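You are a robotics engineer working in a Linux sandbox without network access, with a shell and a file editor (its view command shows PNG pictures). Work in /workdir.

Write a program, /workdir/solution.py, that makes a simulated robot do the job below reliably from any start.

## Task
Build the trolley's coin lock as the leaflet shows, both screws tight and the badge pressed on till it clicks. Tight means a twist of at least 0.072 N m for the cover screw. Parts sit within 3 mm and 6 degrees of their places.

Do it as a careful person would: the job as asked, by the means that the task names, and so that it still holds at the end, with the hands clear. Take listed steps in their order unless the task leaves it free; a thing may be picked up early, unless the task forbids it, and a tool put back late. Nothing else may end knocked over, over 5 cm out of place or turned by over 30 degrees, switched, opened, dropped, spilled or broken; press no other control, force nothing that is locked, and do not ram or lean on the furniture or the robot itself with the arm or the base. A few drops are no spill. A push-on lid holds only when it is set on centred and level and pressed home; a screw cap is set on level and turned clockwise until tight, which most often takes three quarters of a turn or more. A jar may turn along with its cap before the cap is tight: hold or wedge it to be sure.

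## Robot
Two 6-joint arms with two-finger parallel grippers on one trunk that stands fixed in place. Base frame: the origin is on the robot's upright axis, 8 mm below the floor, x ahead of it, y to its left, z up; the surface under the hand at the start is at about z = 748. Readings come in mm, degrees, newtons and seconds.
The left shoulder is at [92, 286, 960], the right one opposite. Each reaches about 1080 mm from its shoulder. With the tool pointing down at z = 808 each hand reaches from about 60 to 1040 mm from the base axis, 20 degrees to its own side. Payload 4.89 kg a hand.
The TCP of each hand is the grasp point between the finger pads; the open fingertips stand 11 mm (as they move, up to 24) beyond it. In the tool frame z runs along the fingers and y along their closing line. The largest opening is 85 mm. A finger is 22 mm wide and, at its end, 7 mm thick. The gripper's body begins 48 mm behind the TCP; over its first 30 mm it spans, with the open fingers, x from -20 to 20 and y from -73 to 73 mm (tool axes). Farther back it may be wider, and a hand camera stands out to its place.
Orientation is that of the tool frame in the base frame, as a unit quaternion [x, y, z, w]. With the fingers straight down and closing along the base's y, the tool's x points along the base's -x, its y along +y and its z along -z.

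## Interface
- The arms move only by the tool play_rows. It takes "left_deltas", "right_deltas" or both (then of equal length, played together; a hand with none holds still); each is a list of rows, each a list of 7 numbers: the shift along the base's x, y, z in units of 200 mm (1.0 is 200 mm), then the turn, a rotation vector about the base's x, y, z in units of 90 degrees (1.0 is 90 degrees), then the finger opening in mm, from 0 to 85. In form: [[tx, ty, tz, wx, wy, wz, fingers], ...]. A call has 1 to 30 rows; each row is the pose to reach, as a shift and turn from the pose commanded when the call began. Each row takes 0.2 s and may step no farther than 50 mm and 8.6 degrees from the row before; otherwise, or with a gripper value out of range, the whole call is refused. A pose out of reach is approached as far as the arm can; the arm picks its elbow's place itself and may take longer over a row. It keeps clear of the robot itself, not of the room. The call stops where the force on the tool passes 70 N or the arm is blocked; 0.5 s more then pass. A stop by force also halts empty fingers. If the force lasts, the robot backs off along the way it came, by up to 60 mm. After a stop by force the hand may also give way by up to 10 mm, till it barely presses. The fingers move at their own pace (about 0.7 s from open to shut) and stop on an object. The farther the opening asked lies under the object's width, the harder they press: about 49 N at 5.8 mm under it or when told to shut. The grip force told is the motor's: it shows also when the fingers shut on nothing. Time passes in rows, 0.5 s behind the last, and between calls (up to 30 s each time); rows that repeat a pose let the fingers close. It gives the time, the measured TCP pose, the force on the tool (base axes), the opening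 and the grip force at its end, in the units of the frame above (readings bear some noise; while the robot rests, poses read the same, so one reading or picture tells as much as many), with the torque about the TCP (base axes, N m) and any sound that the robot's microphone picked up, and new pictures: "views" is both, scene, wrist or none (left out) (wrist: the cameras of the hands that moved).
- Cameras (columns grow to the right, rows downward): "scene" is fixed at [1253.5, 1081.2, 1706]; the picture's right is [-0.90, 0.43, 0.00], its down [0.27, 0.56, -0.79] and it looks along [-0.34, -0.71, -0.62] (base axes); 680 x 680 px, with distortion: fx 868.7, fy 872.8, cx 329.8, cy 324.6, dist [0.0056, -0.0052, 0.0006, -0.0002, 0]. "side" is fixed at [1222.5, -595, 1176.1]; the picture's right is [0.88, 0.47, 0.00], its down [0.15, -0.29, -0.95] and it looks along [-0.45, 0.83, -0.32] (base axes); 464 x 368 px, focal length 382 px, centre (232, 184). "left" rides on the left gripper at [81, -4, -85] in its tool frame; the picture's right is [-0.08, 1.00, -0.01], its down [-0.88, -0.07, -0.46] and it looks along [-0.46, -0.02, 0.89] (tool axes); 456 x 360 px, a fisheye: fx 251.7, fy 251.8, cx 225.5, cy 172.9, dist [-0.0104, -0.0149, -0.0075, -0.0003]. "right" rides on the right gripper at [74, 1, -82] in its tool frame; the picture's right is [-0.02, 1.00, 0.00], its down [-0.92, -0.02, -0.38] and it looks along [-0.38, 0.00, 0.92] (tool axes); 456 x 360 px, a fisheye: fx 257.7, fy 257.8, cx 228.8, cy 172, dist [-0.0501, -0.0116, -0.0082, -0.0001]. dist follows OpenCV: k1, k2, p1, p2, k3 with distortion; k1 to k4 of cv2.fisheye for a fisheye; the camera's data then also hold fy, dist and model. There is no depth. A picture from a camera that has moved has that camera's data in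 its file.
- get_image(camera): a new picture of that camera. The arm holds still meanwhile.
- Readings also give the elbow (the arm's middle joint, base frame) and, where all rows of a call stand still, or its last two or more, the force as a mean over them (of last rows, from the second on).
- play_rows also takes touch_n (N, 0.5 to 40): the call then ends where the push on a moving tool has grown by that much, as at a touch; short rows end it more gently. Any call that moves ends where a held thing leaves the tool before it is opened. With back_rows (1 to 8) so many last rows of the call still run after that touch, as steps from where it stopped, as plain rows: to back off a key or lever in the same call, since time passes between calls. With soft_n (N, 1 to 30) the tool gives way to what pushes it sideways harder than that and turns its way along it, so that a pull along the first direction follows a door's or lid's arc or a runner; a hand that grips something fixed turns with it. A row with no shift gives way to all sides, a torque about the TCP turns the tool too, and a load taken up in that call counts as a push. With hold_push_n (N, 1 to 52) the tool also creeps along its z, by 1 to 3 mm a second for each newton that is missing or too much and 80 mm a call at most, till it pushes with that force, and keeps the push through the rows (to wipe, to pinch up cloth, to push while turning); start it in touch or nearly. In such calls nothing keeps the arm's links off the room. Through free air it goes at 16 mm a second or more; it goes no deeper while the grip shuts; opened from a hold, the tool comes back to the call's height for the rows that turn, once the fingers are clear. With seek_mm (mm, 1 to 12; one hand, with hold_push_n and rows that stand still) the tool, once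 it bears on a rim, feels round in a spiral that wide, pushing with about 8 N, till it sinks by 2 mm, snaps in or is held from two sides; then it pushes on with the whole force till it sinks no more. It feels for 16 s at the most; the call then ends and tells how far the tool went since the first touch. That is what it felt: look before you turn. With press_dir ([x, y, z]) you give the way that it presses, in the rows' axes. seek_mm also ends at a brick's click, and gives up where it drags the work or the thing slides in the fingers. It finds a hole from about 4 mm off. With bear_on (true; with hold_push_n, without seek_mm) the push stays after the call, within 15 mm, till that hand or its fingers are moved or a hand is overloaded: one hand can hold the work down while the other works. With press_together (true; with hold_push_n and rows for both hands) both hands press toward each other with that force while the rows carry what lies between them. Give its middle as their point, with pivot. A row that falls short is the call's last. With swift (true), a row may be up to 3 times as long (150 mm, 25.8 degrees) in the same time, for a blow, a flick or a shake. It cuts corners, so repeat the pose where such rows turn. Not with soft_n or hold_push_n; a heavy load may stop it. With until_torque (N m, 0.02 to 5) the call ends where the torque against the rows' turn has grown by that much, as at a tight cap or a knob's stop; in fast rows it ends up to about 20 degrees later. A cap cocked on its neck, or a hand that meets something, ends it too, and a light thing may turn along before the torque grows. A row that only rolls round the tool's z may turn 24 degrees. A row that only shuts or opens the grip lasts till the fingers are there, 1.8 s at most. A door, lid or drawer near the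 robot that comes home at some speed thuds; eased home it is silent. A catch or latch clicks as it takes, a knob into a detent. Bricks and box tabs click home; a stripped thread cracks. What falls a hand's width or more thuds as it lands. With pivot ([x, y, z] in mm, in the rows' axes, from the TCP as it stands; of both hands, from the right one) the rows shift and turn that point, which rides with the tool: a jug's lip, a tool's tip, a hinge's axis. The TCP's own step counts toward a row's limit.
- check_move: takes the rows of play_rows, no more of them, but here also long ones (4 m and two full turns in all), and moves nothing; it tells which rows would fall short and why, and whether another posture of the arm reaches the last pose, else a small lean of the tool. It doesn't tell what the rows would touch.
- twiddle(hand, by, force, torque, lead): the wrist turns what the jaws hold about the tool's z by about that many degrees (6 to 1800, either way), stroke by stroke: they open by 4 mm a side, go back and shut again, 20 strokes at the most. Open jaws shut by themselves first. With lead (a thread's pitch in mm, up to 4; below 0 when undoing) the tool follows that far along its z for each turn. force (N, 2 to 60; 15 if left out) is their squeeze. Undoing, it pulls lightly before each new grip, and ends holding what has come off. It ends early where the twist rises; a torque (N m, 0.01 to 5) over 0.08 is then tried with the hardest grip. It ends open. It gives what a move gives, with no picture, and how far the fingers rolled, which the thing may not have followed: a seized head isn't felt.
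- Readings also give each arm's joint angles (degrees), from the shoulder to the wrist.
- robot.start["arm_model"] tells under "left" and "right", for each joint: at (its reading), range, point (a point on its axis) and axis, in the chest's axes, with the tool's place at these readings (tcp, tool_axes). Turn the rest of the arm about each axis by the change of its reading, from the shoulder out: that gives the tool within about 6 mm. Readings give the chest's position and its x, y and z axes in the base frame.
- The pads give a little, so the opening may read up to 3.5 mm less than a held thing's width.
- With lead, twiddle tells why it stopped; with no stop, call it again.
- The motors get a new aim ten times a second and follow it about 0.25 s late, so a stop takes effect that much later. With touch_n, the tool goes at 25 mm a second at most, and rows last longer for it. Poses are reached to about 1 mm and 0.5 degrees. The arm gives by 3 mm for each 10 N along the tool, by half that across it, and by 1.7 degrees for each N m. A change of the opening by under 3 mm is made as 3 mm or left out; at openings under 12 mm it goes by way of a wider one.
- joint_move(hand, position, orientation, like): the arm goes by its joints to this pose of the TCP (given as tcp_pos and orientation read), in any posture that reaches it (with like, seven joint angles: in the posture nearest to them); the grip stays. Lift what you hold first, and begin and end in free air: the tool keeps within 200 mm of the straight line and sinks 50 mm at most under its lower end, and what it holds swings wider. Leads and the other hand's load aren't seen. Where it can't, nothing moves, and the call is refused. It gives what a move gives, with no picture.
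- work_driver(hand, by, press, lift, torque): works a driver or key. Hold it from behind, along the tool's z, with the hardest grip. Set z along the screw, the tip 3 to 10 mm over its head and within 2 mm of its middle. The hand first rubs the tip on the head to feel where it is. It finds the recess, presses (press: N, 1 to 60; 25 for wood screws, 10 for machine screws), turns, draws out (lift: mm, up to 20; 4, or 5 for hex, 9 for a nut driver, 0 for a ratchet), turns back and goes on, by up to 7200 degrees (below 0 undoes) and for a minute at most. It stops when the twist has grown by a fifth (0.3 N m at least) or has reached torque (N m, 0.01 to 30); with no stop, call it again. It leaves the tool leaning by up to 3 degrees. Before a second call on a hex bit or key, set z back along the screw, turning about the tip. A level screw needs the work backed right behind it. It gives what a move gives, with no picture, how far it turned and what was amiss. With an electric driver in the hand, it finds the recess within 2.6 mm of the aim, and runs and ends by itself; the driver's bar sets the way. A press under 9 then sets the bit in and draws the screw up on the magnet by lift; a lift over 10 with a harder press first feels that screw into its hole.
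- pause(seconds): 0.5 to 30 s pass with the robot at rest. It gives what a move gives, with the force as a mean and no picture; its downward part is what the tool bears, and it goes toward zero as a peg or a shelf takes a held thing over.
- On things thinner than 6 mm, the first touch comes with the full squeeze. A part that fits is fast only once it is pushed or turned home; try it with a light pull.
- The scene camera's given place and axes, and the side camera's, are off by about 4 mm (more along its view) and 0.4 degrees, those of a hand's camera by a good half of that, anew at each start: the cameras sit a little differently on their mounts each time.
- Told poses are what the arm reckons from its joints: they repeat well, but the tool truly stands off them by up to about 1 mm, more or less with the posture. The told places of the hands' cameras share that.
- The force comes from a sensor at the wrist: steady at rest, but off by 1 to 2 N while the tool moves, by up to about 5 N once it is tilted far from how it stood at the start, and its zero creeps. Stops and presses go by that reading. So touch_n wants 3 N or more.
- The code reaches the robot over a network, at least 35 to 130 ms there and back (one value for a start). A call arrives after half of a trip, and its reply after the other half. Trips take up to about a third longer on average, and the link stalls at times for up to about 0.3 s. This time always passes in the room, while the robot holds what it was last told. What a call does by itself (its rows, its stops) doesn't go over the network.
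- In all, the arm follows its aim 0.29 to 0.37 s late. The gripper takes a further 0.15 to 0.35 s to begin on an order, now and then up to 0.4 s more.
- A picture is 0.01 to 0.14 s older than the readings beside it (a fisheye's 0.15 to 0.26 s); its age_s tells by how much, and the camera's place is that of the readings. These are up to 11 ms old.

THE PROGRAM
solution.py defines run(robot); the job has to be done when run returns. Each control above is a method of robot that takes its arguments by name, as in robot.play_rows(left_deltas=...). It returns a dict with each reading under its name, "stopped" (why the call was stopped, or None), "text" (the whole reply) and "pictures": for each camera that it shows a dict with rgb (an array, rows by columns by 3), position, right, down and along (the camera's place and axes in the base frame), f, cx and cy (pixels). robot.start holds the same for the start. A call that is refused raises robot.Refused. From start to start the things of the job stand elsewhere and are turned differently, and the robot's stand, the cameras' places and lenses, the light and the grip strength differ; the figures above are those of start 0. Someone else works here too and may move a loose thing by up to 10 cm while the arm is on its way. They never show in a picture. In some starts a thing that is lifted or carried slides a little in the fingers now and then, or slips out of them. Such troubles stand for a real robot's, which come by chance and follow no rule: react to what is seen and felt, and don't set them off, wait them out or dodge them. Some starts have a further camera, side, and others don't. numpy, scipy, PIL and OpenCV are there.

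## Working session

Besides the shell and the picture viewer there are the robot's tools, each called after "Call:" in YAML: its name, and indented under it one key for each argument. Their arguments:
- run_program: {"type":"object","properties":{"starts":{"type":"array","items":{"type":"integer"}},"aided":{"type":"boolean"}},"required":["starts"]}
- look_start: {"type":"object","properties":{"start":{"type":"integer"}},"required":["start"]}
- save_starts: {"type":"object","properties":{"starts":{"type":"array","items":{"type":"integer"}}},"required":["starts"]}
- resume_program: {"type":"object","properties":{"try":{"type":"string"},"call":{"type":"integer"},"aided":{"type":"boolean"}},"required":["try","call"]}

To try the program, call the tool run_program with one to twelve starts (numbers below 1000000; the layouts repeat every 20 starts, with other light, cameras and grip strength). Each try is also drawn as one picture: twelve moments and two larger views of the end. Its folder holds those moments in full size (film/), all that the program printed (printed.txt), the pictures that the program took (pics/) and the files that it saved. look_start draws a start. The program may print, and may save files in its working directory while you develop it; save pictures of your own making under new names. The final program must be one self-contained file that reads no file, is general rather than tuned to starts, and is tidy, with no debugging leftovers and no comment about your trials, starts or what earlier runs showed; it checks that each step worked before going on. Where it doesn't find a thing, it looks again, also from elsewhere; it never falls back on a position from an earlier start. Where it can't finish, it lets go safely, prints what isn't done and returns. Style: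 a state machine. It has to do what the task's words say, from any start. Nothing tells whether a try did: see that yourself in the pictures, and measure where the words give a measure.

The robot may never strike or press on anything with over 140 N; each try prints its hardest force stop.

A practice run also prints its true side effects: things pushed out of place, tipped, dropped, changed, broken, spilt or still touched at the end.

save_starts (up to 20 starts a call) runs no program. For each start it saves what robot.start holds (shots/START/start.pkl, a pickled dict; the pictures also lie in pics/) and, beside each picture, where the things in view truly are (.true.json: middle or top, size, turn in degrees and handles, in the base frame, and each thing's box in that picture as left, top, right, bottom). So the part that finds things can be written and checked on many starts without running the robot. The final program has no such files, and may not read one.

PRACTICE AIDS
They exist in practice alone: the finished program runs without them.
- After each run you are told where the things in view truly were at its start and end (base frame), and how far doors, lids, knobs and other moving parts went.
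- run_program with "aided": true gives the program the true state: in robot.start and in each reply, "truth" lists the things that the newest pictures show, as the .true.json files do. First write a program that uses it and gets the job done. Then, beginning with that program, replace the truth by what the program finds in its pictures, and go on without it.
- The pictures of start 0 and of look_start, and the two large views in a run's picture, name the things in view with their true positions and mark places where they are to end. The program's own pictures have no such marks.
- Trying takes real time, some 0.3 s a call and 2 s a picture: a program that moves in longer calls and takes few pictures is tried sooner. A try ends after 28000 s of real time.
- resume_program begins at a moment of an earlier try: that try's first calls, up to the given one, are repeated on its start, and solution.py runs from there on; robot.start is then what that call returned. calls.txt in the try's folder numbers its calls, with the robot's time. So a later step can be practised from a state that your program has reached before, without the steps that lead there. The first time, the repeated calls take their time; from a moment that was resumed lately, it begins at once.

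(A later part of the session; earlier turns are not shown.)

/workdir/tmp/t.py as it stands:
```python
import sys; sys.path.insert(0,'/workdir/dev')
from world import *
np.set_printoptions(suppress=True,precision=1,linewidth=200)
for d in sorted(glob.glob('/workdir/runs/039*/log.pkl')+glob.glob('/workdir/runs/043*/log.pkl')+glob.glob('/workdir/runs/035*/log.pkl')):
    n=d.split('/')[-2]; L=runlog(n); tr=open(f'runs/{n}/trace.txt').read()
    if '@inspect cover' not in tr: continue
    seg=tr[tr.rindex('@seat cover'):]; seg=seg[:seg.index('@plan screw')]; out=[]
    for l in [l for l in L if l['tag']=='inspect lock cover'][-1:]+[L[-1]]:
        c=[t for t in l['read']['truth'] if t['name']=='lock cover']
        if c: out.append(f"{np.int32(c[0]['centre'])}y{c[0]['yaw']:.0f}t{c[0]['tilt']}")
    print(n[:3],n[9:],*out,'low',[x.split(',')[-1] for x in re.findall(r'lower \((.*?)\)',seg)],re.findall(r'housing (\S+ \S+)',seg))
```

View /workdir/tmp/a.png

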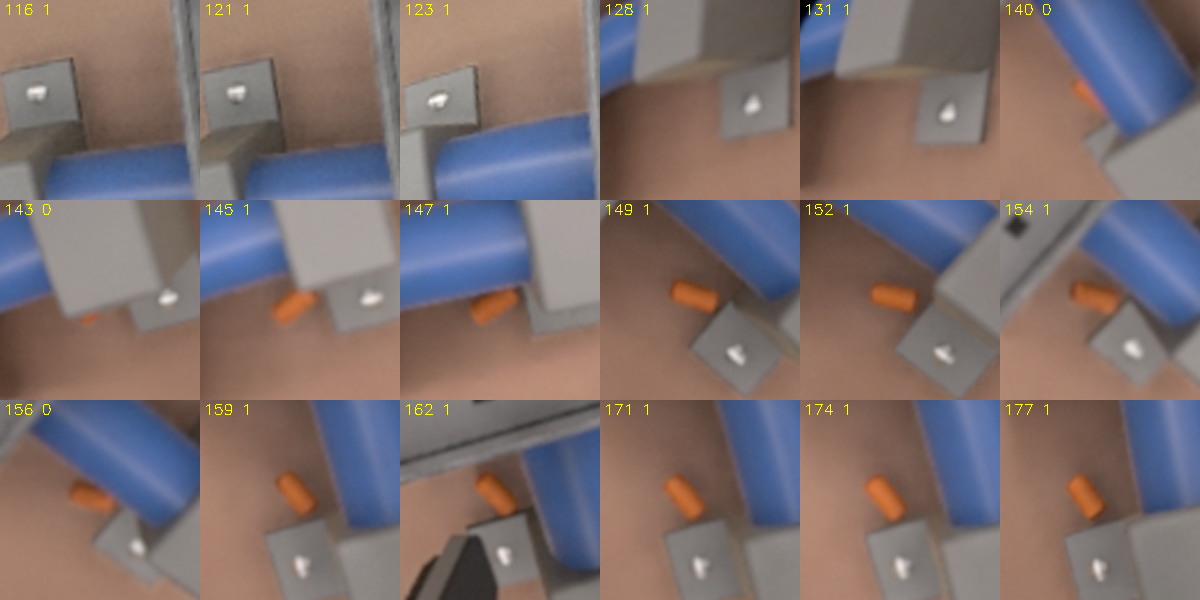

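```bash
cd /workdir && cmp solution.py tmp/solution_v9.py && echo same && ls src && wc -l src/*.py && cat src/d_vsearch.py
```

```text
same
_head.py
a_geometry.py
b_shapes.py
c_kinematics.py
d_view.py
d_vsearch.py
e_things.py
f_room.py
g_arm.py
h_parts.py
i_grasps.py
j_bench.py
k_hands.py
m_job.py
    20 src/_head.py
    83 src/a_geometry.py
   159 src/b_shapes.py
    68 src/c_kinematics.py
   201 src/d_view.py
   115 src/d_vsearch.py
    61 src/e_things.py
   132 src/f_room.py
   178 src/g_arm.py
   119 src/h_parts.py
   275 src/i_grasps.py
   313 src/j_bench.py
   216 src/k_hands.py
   325 src/m_job.py
  2265 total
# ---------------------------------------------------------------------------
# Searching pictures for a shape
# ---------------------------------------------------------------------------

ON_TABLE = (3, 3, 0.01, 0.01, 0.01, 5)
CUBE_RIM = np.concatenate([np.linspace(a, b, 10) for a, b in outline_edges(box(-1, 1, -1, 1), 1)])
CUBE_FACES = np.array([np.roll(CUBE_RIM * side, axis, 1) for axis in range(3) for side in (1, -1)])


def open_pixels(view, crates):
    """Which pixels of a view show neither its own gripper nor one of the crates."""
    mask = view.covers(np.indices(view.rgb.shape[1::-1]).T).astype(np.uint8, order="C")
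    for into, half in [*view.blinds, *crates]:
        for face in view.project(carry(inverse(into), CUBE_FACES * half)):
            cv2.fillPoly(mask, [np.round(face).astype(np.int32)], 0)
    return cv2.erode(mask, np.ones((3, 3)))


def nearest_views(views, points, crates=(), count=3):
    """The views that show most of the points, from closest by."""
    merits = [view.sees(points, crates).mean() ** 2 / norm(view.eye - points.mean(0)) for view in views]
    return [views[i] for i in np.argsort(merits)[::-1][:count] if merits[i] > 0.55 * max(merits)]


def likeness(shape, pose, views, crates=()):
    """How well the colour at a pose goes with the shape's own, from 0 to 1."""
    points = carry(pose, shape.core)
    colours = np.concatenate([view.colours(points[view.sees(points, crates)]) for view in views] + [np.zeros((0, 3))])
    return resemblance(shape, np.median(colours, 0)) if len(colours) else 0.0


def prominence(shape, pose, views, crates=()):
    """How clearly the shape's outline stands out from what is round it, on its faintest side, from 0 to 1."""
    contrasts, sides, weight = [], [], (10, 10, 0 if shape.vivid else 4)
    for view in views:
        eye = carry(inverse(pose), view.eye)
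        index = shape.seen_from(eye)
        points = shape.as_seen(index, eye)
        out = unit(np.cross(shape.tangents[index], eye - points))
        out *= np.sign((out * shape.outward[index]).sum(1, keepdims=True))
        outer, inner = (points + pixels * norm(eye) / view.focal[0] * out for pixels in (2, -2))
        rim = ~shape.hides(outer + 2 * shape.radius * unit(outer - eye), eye) & view.sees(carry(pose, points), crates)
        outer, inner = (tones(view.colours(carry(pose, spots[rim]))) for spots in (outer, inner))
        contrasts += list(np.minimum(norm((inner - outer) * weight), 1) ** 2)
        sides += list(out[rim])
    if not sides:
        return 0.0
    alike = np.maximum(np.inner(sides, sides), 0.01) ** 4
    return min(1.0, np.quantile(alike @ contrasts / alike.sum(1), 0.1) / 0.75)


class Sweep:
    """The level edges that some views show over a patch of the table, leaving out what the crates cover."""

    def __init__(self, views, middle, half, cell, crates=()):
        self.views, self.cell, self.crates, self.spectra = views, cell, crates, {}
        counts = [fft.next_fast_len(int(2 * h / cell)) for h in np.broadcast_to(half, 2)]
        self.grid = (np.moveaxis(np.indices(counts), 0, -1) - np.divide(counts, 2)) * cell + middle[:2]
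        self.tensors = []
        for view in views:
            dx, dy = np.float32(view.slopes) / SLOPE_GAIN
            tensor = np.stack([dx * dx, dx * dy, dy * dy], -1).sum(2)
            tensor /= tensor[..., :1] + tensor[..., 2:] + 50
            self.tensors.append(np.float16(np.insert(tensor, 3, 1, -1) * open_pixels(view, crates)[..., None]))

    def spectrum(self, z):
        """The Fourier transform of the edges at a height, each given by twice the angle of its normal."""
        if z not in self.spectra:
            edges, weights = 0, 0.05
            for view, tensor in zip(self.views, self.tensors):
                pixels = view.project(np.insert(self.grid, 2, z, -1)).astype(np.float32)
                (xu, yu), (xv, yv) = (np.moveaxis(slope, -1, 0) for slope in np.gradient(pixels, axis=(0, 1)))
                xx, xy, yy, shown = np.moveaxis(cv2.remap(np.float32(tensor), pixels, None, cv2.INTER_LINEAR), -1, 0)
                x, y, weight = xu + 1j * xv, yu + 1j * yv, np.abs(xu * yv - xv * yu)
                doubled = xx * x * x + 2 * xy * x * y + yy * y * y
                edges = edges + doubled * (weight * (xx + yy) / (np.abs(doubled) + 1e-6))
                weights = weights + weight * shown
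            self.spectra[z] = fft.fft2(edges / weights)
        return self.spectra[z]

    def guesses(self, shape, rest, yaws, count):
        """Scored poses at which the shape's upper edges show; rest gives its height and the face that it lies on."""
        eyes = carry(inverse(rest), [(x, y, 5000) for x, y in [(20, 30), *disc(0, 0, 3000, 5)]])
        above, *aslant = [shape.seen_from(eye) for eye in eyes]
        index = np.union1d(above[shape.smooth[above]], functools.reduce(np.intersect1d, aslant))
        index = index[np.abs(shape.tangents[index] @ rest[2, :3]) < 0.3]
        rest = shift(*-carry(rest, shape.middle)[:2]) @ rest
        points, tangents = carry(rest, shape.points[index]), shape.tangents[index] @ rest[:2, :3].T @ [1, 1j]
        heights = np.round(points[:, 2] / (2 * self.cell)) * 2 * self.cell
        best, best_yaw = np.zeros((2, *self.grid.shape[:2]))
        for yaw in np.arange(*yaws, min(12, 150 * self.cell / shape.radius)):
            cells, product = np.round(carry(turn(z=yaw), points)[:, :2] / self.cell).astype(int), 0
            for z in np.unique(heights):
                stamp = np.zeros(best.shape, np.complex64)
                np.add.at(stamp, tuple(cells[heights == z].T), -(tangents[heights == z] * 1j ** (yaw / 90)) ** 2)
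                product = product + self.spectrum(z) * fft.fft2(stamp).conj()
            scores = fft.ifft2(product).real / len(points)
            best, best_yaw = np.maximum(best, scores), np.where(scores > best, yaw, best_yaw)
        summits = (best == ndimage.maximum_filter(best, 7)) & (best > 0.1)
        peaks = sorted(zip(*np.nonzero(summits)), key=lambda at: -best[at])
        return [(level(*self.grid[at], 0, best_yaw[at]) @ rest, best[at]) for at in peaks[:count]]

    def find(self, shape, rest, yaws=(0, 360), spread=ON_TABLE, count=4):
        """Fitted poses of the shape with their merits (0 to 1), the best first."""
        hopes, found = [], []
        for pose, score in self.guesses(shape, rest, yaws, 10 * count):
            views = nearest_views(self.views, carry(pose, shape.core), self.crates)
            hopes.append((score * likeness(shape, pose, views, self.crates), pose, views))
        for hope, pose, views in sorted(hopes, key=lambda entry: -entry[0])[:count]:
            if hope > 0.05:
                turned = [nudged(pose, (0, 0, 0, 0, 0, yaw), shape.middle) for yaw in range(0, np.ptp(yaws), 90)]
                pose, support = best_fit(shape, turned, views, spread, self.crates)
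                if (gaps_to(self.crates, carry(pose, shape.core)[:, None], 0) > 0).mean() > 0.6:
                    found.append((pose, support * likeness(shape, pose, views, self.crates)))
        return sorted(found, key=lambda entry: -entry[1])
```

```bash
cd /workdir; cat dev/plain.py; cat tmp/sk.py; cat tmp/two.sh
```

```text
"views of an untraced run: plainviews(run,start) -> (bench, [views]) (needs save_starts of that start)"
from world import *
import json,os
def plainviews(run,s,upto=400):
    st=pickle.load(open(f'/workdir/shots/{s}/start.pkl','rb')); M={}
    for h in('left','right'):
        T=shift(*st[h+'_tcp_pos']); T[:3,:3]=Rotation.from_quat(st[h+'_orientation']).as_matrix(); M[h]=inverse(T)@View(st['pictures'][h]).told
    fs=sorted((int(os.path.basename(f).split('_')[0]),f) for f in glob.glob(f'/workdir/runs/{run}_start{s}/pics/*t.json')); V=[]
    for i,(n,f) in enumerate([e for e in fs if 2<e[0]<=upto]):
        p=json.load(open(f)); p['rgb']=cv2.imread(f[:-4]+'png')[...,::-1].copy(); h=f[:-5].split('_')[-1]; T=View(p).told@inverse(M[h]); w=[85,50,20,85,85,85,85][i%7] if i<14 else 0
        v=View(p,np.eye(4),[crate(T,*e) for e in gripper_crates(w)]); v.tool,v.width,v.key,v.idx=T,w,h,n; V.append(v)
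    S={h:[v for v in V[:14] if v.key==h] for h in M}; C={h:camera_shift(S[h][:3])[0] for h in M}
    for v in V: v.pose=v.told@C[v.key]
    H=find_housing(V[:14])
    for h in M: C[h]=C[h]@best_of([camera_turn(HOUSING,H,S[h],g) for g in around(.4)],'')
    for v in V: v.pose=v.told@C[v.key]
    return Bench(H,V[:14]),V
import sys; sys.path.insert(0,'/workdir/dev')
from seeks import *
pats=[['035','036','047'],['037','038','044']][int(sys.argv[1])]
for k,(name,j,p,V,t) in enumerate(seeks(pats)):
    B=j.bench
    if not t or p.kind is LOCK_COVER and k%3: continue
    out=[]; t0=time.time()
    for i in range(0,min(len(V),6),3):
        vs=V[i:i+3]; spot=np.mean([v.eye+d*(B.table-v.eye[2])/d[2] for v in vs for d in [v.pose[:3,2]]],0)
        r=B.rummage(p,vs,spot)
        ok=lambda T: norm(carry(T,p.kind.shape.middle)-t['centre'])<4
        far=lambda T: norm(carry(T,p.kind.shape.middle)-t['centre'])>14
        out.append((max([m for T,m in r if ok(T)],default=0),max([m for T,m in r if far(T)],default=0)))
    if max(a for a,b in out)<.5 or max(b for a,b in out)>.42:
        print(name,p.kind.name.split()[-1],'at',carry(inverse(B.housing),t['centre']).round(),'t',t.get('tilt'),*[f'{a:.2f}/{b:.2f}' for a,b in out])
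print(k,'episodes')
export OMP_NUM_THREADS=1 OPENBLAS_NUM_THREADS=1; cd /workdir; python3 -u ${1:-tmp/t.py} 0 > tmp/o1 2>&1 & python3 -u ${1:-tmp/t.py} 1 > tmp/o2 2>&1; wait; cat tmp/o1 tmp/o2
```

```bash
cd /workdir && cat src/j_bench.py
```

```text
# ---------------------------------------------------------------------------
# What is known of the table and the things on it
# ---------------------------------------------------------------------------

FAINT, CONVINCING, CLEAR, CERTAIN = 0.25, 0.4, 0.5, 0.6
SEAT_SHIFT, SEAT_TURN = 2.6, 4.5
FACING = (-45, 45)
LEVEL = (3, 3, 3, 0.01, 0.01, 3)
FALLEN = (3, 3, 0.3, 1, 1, 5)
PERCHED = (3, 3, 4, 8, 8, 5)
WORK_AREA = (330, 480)
STRIP_HOLES = [(kind, shift(0, 45 * k, 3)) for k, kind in enumerate(2 * [COVER_SCREW] + 2 * [PAWL_BUFFER])]


@dataclass(eq=False)
class Part:
    """pose is where the part was last seen, and seat its place in the housing once it is built in."""

    kind: Kind
    pose: np.ndarray
    known: bool = False
    seat: np.ndarray = None

    @property
    def middle(self):
        return carry(self.pose, self.kind.shape.middle)

    @property
    def rest(self):
        return min(self.kind.rests, key=lambda rest: tilt_of(self.pose @ inverse(rest)))

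    @property
    def tipped(self):
        return tilt_of(self.rest) > 0

    @property
    def levelled(self):
        """The pose without a slant that the part may have, kept in place where it is held."""
        return upright(self.pose @ inverse(self.rest), carry(self.rest, self.kind.holds[0].point)) @ self.rest

    @property
    def yaw_spread(self):
        return 0.001 if self.kind.turns == ANY_WAY and not self.tipped else 5


def best_of(found, name):
    pose, merit = max(found, key=lambda entry: entry[1], default=(None, 0))
    if merit < CONVINCING:
        raise Trouble(f"the {name} wasn't found")
    return pose


def in_place(shape, pose, goal):
    top, off = (*shape.middle[:2], shape.high[2]), inverse(goal) @ pose
    return (norm(carry(off, top) - top) < SEAT_SHIFT and abs(yaw_of(off)) < SEAT_TURN
            and tilt_of(off) < max(SEAT_TURN, 150 / shape.radius))


def marks_shown(pose, views, crates):
    """How clearly the two dark marks show on the top of the slide at a pose; below zero where that face is plain."""
    strokes = [[[(side * x, y, SLIDE.high[2]) for y in (-1.5, 0, 1.5)] for x in np.linspace(3, 13, 21)]
               for side in SIDES]
    points, evidence = carry(pose, strokes), 0.0
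    for view in views:
        sight = view.eye - points[0, 0, 0]
        if unit(sight) @ pose[:3, 2] > 0.3 and norm(sight) < 260 and view.sees(points, crates).all():
            greys = tones(view.colours(points))[..., 2].mean(-1)
            evidence += (np.minimum(greys[:, :3].max(1), greys[:, -3:].max(1)) - greys.min(1)).mean() - 0.25
    return evidence


def find_housing(views):
    sweep = Sweep(views, (780, 100), WORK_AREA, 2.5)
    return best_of([entry for z in (780, 795, 810, 825) for entry in sweep.find(HOUSING, shift(z=z), FACING, LEVEL, 2)],
                   "housing")


def find_driver(sweep, table):
    return best_of(sweep.find(DRIVER, shift(z=table + 6), FACING), "screwdriver")


def find_carton(views, spot):
    """A crate round the carton that stands on the table near a spot, in a list; empty if none shows."""
    sweep = Sweep(nearest_views(views, spot + np.insert(around(100), 2, 90, 1), count=4), spot, 200, 5)
    found = [(score, top, pose) for top in CARTON_TOPS for height in range(75, 120, 10)
             for pose, score in sweep.guesses(top, shift(z=spot[2] + height), (0, 180), 1)]
    return [crate(pose, top.low - (16, 16, pose[2, 3] - spot[2]), top.high + 16)
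            for _, top, pose in sorted(found, key=lambda entry: entry[0])[-1:]]


def agreement(views, points):
    """How well the views agree on the pattern over a grid of points: near 1 where a printed face truly lies there."""
    seen = np.array([ndimage.binary_erosion(view.sees(points), iterations=3) for view in views])
    greys = np.array([tones(view.colours(points))[..., 2] for view in views])
    patterns = (ndimage.gaussian_filter(greys, (0, 1.5, 1.5)) - ndimage.gaussian_filter(greys, (0, 5, 5))) * seen
    own = (patterns**2).sum(0)
    return (patterns.sum(0) ** 2 - own).sum() / (((seen.sum(0) - 1) * own).sum() + 5)


def find_leaflet(views, foot):
    """The leaflet's pose at the middle of its lower edge, and its width; foot is the table under the housing."""
    sweep, rest = Sweep(views, foot[:2, 3] - [200, 0], WORK_AREA, 4), shift(z=foot[2, 3] + 4) @ LEAFLET_SLOPE
    across = np.arange(-400, 400, 2.0)
    face = np.array([[(x, y, 0) for y in across] for x in range(-250, 0, 4)])
    boards = [fit(shape, guess, views, (6, 6, 0.5, 0.01, 0.01, 3)) for shape in map(leaflet_shape, range(370, 490, 12))
              for guess, _ in sweep.guesses(shape, rest, FACING, 2)]
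    board = best_of([(pose, agreement(views, carry(pose, face[:, 120:280:2])) * (0.5 + support))
                     for pose, support in boards], "leaflet")
    points = carry(board, face)
    paper, shown = 0, 0.1
    for view in views:
        seen, colours = view.sees(points), tones(view.colours(points))
        inner = colours[seen & (np.abs(across) < 130)]
        if len(inner) > 500:
            alike = norm((colours - np.median(inner, 0)) / [0.06, 0.08, 0.3]) < 1
            paper, shown = paper + (seen & alike).sum(0), shown + seen.sum(0)
    gain = np.cumsum(paper / shown - 0.3)
    last = np.argmax(gain - np.minimum.accumulate(gain))
    first = np.argmin(gain[:last + 1])
    return board @ shift(y=(across[first] + across[last]) / 2), max(across[last] - across[first], 380)


class Bench:
    """The fixtures and the parts, as first found in some views from above.

    closer tells by how much the margins round the leaflet and the cartons are cut, so that an arm can reach past.
    """

    def __init__(self, housing, views):
        self.housing = fit(HOUSING, housing, views, LEVEL)[0]
        sweep = Sweep(views, housing[:2, 3], WORK_AREA, 2.5)
        self.strip = best_of(sweep.find(STRIP, shift(z=self.table), FACING), "strip with the screws")
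        self.socket = find_driver(sweep, self.table)
        self.driver = Part(SCREWDRIVER, self.socket, True)
        board, width = find_leaflet(views, self.housing @ shift(z=-FLOOR_HEIGHT))
        block = level(*self.socket[:2, 3], self.table, yaw_of(housing))
        self.leaflet, self.closer = crate(board, (-0.72 * width, -width / 2 - 3, -9), (4, width / 2 + 3, 1)), 0
        self.cartons = [box for side in SIDES
                        for box in find_carton(views, carry(housing, (-245, side * 495, -FLOOR_HEIGHT)))]
        self.furniture = [
            crate(board @ inverse(LEAFLET_SLOPE), (-0.46 * width, -width / 2, -4), (0, width / 2, 0)),
            crate(block, (-36, -54, 0), (36, 138, 70)), crate(block, (-17, 68, 0), (17, 102, 196)),
            *crates_for(STRIP, self.strip)]
        self.parts = [Part(kind, self.strip @ hole, True) for kind, hole in STRIP_HOLES]
        self.parts += [Part(kind, self.housing) for kind in (
            LOCK_COVER, COIN_DRAWER, COIN_BADGE, GUIDE_PLATE, CHAIN_ANCHOR, LOCKING_SLIDE, LOCK_PAWL, LOCK_PAWL)]
        self.search(views, housing[:2, 3], WORK_AREA)

    @property
    def table(self):
        return self.housing[2, 3] - FLOOR_HEIGHT

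    @property
    def cover(self):
        """The cover once it is on the housing."""
        return next(iter(self.seated(LOCK_COVER)), None)

    def on_table(self, part, pose):
        """A part's pose, raised or lowered so that it touches the table."""
        return shift(z=self.table - carry(pose, part.kind.shape.corners)[:, 2].min()) @ pose

    def keep_above_table(self, part):
        """Raises a part whose fitted pose reaches into the table."""
        sunk = (self.on_table(part, part.levelled) - part.levelled)[2, 3]
        part.pose = shift(z=max(sunk, 0)) @ part.pose

    def is_perched(self, part):
        """Whether a part lies on or against something, so that it can't be gripped true."""
        height = (part.pose - self.on_table(part, part.pose))[2, 3]
        return part.kind.sway < 1 and (height > 2 or tilt_of(part.pose @ inverse(part.rest)) > 5)

    def is_down(self, part):
        """Whether a part is lower than the housing, and so neither in the lock nor on it."""
        return part.middle[2] < self.housing[2, 3] - POCKET_DEPTH

    def is_overhung(self, part):
        """Whether a part lies partly under something, so that it can't be lifted straight up."""
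        points, crates = carry(part.pose, part.kind.shape.points[::9])[:, None], self.rig()
        raised = points + [(0, 0, z) for z in range(0, 45, 4)]
        return ((gaps_to(crates, points, 0) > 0) & (gaps_to(crates, raised, 0) < 0)).any()

    def loose(self, kind=None):
        return [part for part in self.parts if part.seat is None and kind in (None, part.kind)]

    def seated(self, kind):
        return [part for part in self.parts if part.seat is not None and part.kind is kind]

    def part_crates(self, without=None, margin=0.0):
        return [box for part in [*self.parts, self.driver] if part.known and part is not without
                for box in crates_for(part.kind.shape, part.pose, margin)]

    def rig(self):
        """Crates round the housing and the piece of the trolley's handle that bears it."""
        return crates_for(HOUSING, self.housing) + [crate(self.housing, *corners) for corners in HANDLE]

    def things(self, without=None):
        into, half = self.leaflet
        leaflet = into, half - np.multiply(self.closer, (1, 1, 0.3))
        return [leaflet, *self.furniture, *self.rig(), *self.part_crates(without)]

    def obstacles(self, without=None, headroom=0.0):
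        table = crate(shift(z=self.table), (250, -1200, -100), (1500, 1200, headroom))
        return [*self.things(without), *[(into, half - self.closer) for into, half in self.cartons], table]

    def measure_housing(self, views, blinds=()):
        """Fits the housing, or the cover on it, anew, so that it is known as the looking arm now reckons places."""
        pose, support = fit(COVER if self.cover else HOUSING, self.housing, views, (1, 1, 0.3, 0.01, 0.01, 0.2),
                            blinds=[*blinds, *self.part_crates(self.cover, margin=1)])
        if support > CLEAR:
            for part in self.parts:
                move = shift(*(pose - self.housing)[:3, 3]) if part.seat is None else pose @ inverse(self.housing)
                part.pose = move @ part.pose
            self.housing = pose

    def refit(self, part, near, views):
        """The pose at which a part shows best near another, and the merit of that."""
        kind, blinds = part.kind, self.things(part)
        yaws = (0,) if 180 in kind.turns or kind.turns == ANY_WAY else (0, 180)
        guesses = [nudged(near, (x, y, 0, 0, 0, yaw), kind.shape.middle) for x, y in around(2.5) for yaw in yaws]
        spread = 3, 3, 0.05, kind.sway, kind.sway, Part(kind, near).yaw_spread
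        pose, support = best_fit(kind.shape, guesses, views, spread, blinds)
        if kind is LOCKING_SLIDE:
            overturned = pose @ shift(z=SLIDE.high[2]) @ DOWN
            pose = max(pose, overturned, key=lambda either: marks_shown(either, views, blinds))
        return pose, support * (0.7 + 0.3 * likeness(kind.shape, pose, views, blinds))

    def confirm(self, part, views, least=CONVINCING):
        """Fits a part anew near where it was. Tells whether it is still there."""
        pose, merit = self.refit(part, part.pose, views)
        part.known = merit > least
        if part.known:
            part.pose = pose
        return part.known

    def sits(self, part, goal, views):
        """Fits a part that has been let go over its seat. Tells whether it is there and straight."""
        shape, blinds = part.kind.shape, self.things(part)
        pose, support = fit(shape, goal, views, (1, 1, 0.3, 0.3, 0.3, part.yaw_spread), blinds=blinds)
        if support < CERTAIN:
            moves = [(x, y, z, 0, 0, 0) for x, y in around(3) for z in (0, 4)]
            moves += [(0, 0, 0, 0, 0, k * part.yaw_spread) for k in range(-5, 6)]
            guesses = [nudged(goal, move) for move in moves]
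            astray = best_fit(shape, guesses, views, (3, 3, 3, 6, 6, part.yaw_spread), blinds)
            if astray[1] > support + 0.12 and (astray[0] - goal)[2, 3] > -1.5:
                pose, support = astray
        part.known, straight = support > CONVINCING, in_place(shape, pose, goal)
        part.pose = pose if part.known and not straight else goal
        return part.known and straight

    def shown(self, part, view):
        """The share of a part that a view shows."""
        return view.sees(carry(part.pose, part.kind.shape.core), self.things(part)).mean()

    def review(self, view):
        """Checks the loose parts that a view should show, and searches it for those that have gone."""
        for part in self.loose():
            if part.known and norm(part.middle - view.eye) < 330 and self.shown(part, view) > 0.9:
                if not self.confirm(part, [view]):
                    self.search([view], part.middle, 150)

    def weighed(self, shape, found, views):
        """Poses with merits, the best first; a merit is cut where little of the shape shows or it hardly stands out."""
        crates, weighed = self.things(), []
        for pose, merit in found:
            shown = sum(view.sees(carry(pose, shape.points), crates).mean() for view in views) / min(len(views), 1.6)
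            nearest = nearest_views(views, carry(pose, shape.points), crates)
            weighed.append((pose, merit * min(1, 0.3 + 0.75 * shown) * prominence(shape, pose, nearest, crates)))
        return sorted(weighed, key=lambda entry: -entry[1])

    def search(self, views, middle, half):
        """Searches a patch of the table for all the parts whose places aren't known, lying as they did."""
        sweep = Sweep(views, middle, half, 1.5 if np.max(half) > 250 else 1.0, self.things())
        for part in self.loose():
            if not part.known:
                sweep.crates, shape = self.things(), part.kind.shape
                for pose, merit in self.weighed(shape, sweep.find(shape, shift(z=self.table) @ part.rest), views)[:1]:
                    if merit > (FAINT if shape.vivid else CONVINCING):
                        part.pose, part.known = pose, True

    def perches(self):
        """The middles of the raised faces on which a falling part may stay."""
        tops = [carry(self.strip, top) for top in ((0, 20, 17), (0, 110, 8))]
        tops += [carry(self.housing, (0, side * 98, z)) for side in SIDES for z in (-56, -11)]
        tops += [carry(part.pose, (0, 0, 24)) for part in self.parts if part.kind is LOCK_COVER and part.known]
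        return tops + [carry(self.housing, (0, 0, z)) for z in (0, 10) if not self.cover]

    def rummage(self, part, views, middle):
        """Poses with their merits at which a part may have come down near a spot: on any face, also on other things."""
        shape, others = part.kind.shape, self.part_crates(self.cover, margin=1)
        found = [self.refit(part, frame @ place, views)
                 for frame, places in ((self.strip, STRIP_HOLES), (self.housing, STEPS))
                 for kind, place in places if kind is part.kind]
        if part.kind is COVER_SCREW:
            foot = carry(self.housing, (10, 0, 3))
            stuck = Sweep(views, foot, 45, 1.0).guesses(shape, shift(z=foot[2]), (0, 1), 4)
            found += [best_fit(shape, [guess], views, (3, 3, 4, 2, 2, 0.01), self.things()) for guess, _ in stuck]
        sweep = Sweep(views, middle, 150, 1.0, self.things())
        for rest in part.kind.rests:
            found += sweep.find(shape, shift(z=self.table) @ rest, spread=FALLEN, count=3)
        for top in self.perches():
            if norm((top - middle)[:2]) < 130:
                sweep = Sweep(views, top, 70, 1.0)
                for rest in part.kind.rests:
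                    for pose, merit in sweep.find(shape, shift(z=top[2]) @ rest, spread=PERCHED, count=2):
                        if gaps_to(self.things(), carry(pose, shape.points)[None], 0)[0] < 3:
                            found.append((pose, 0.9 * merit))
        return [(pose, merit * (1 - tilt_of(pose) / 1200)) for pose, merit in self.weighed(shape, found, views)
                if (gaps_to(others, carry(pose, shape.core)[:, None], 0) > 0).mean() > 0.8]

    def room_for(self, part, poses, heights=(0, 25, 50)):
        """For each pose of a part, how far it is from all that stands beside it or overhangs it."""
        points = np.array([carry(pose, part.kind.shape.points[::9]) for pose in poses])
        return gaps_to(self.things(part) + self.cartons, np.concatenate([points + (0, 0, z) for z in heights], 1), 0)
```

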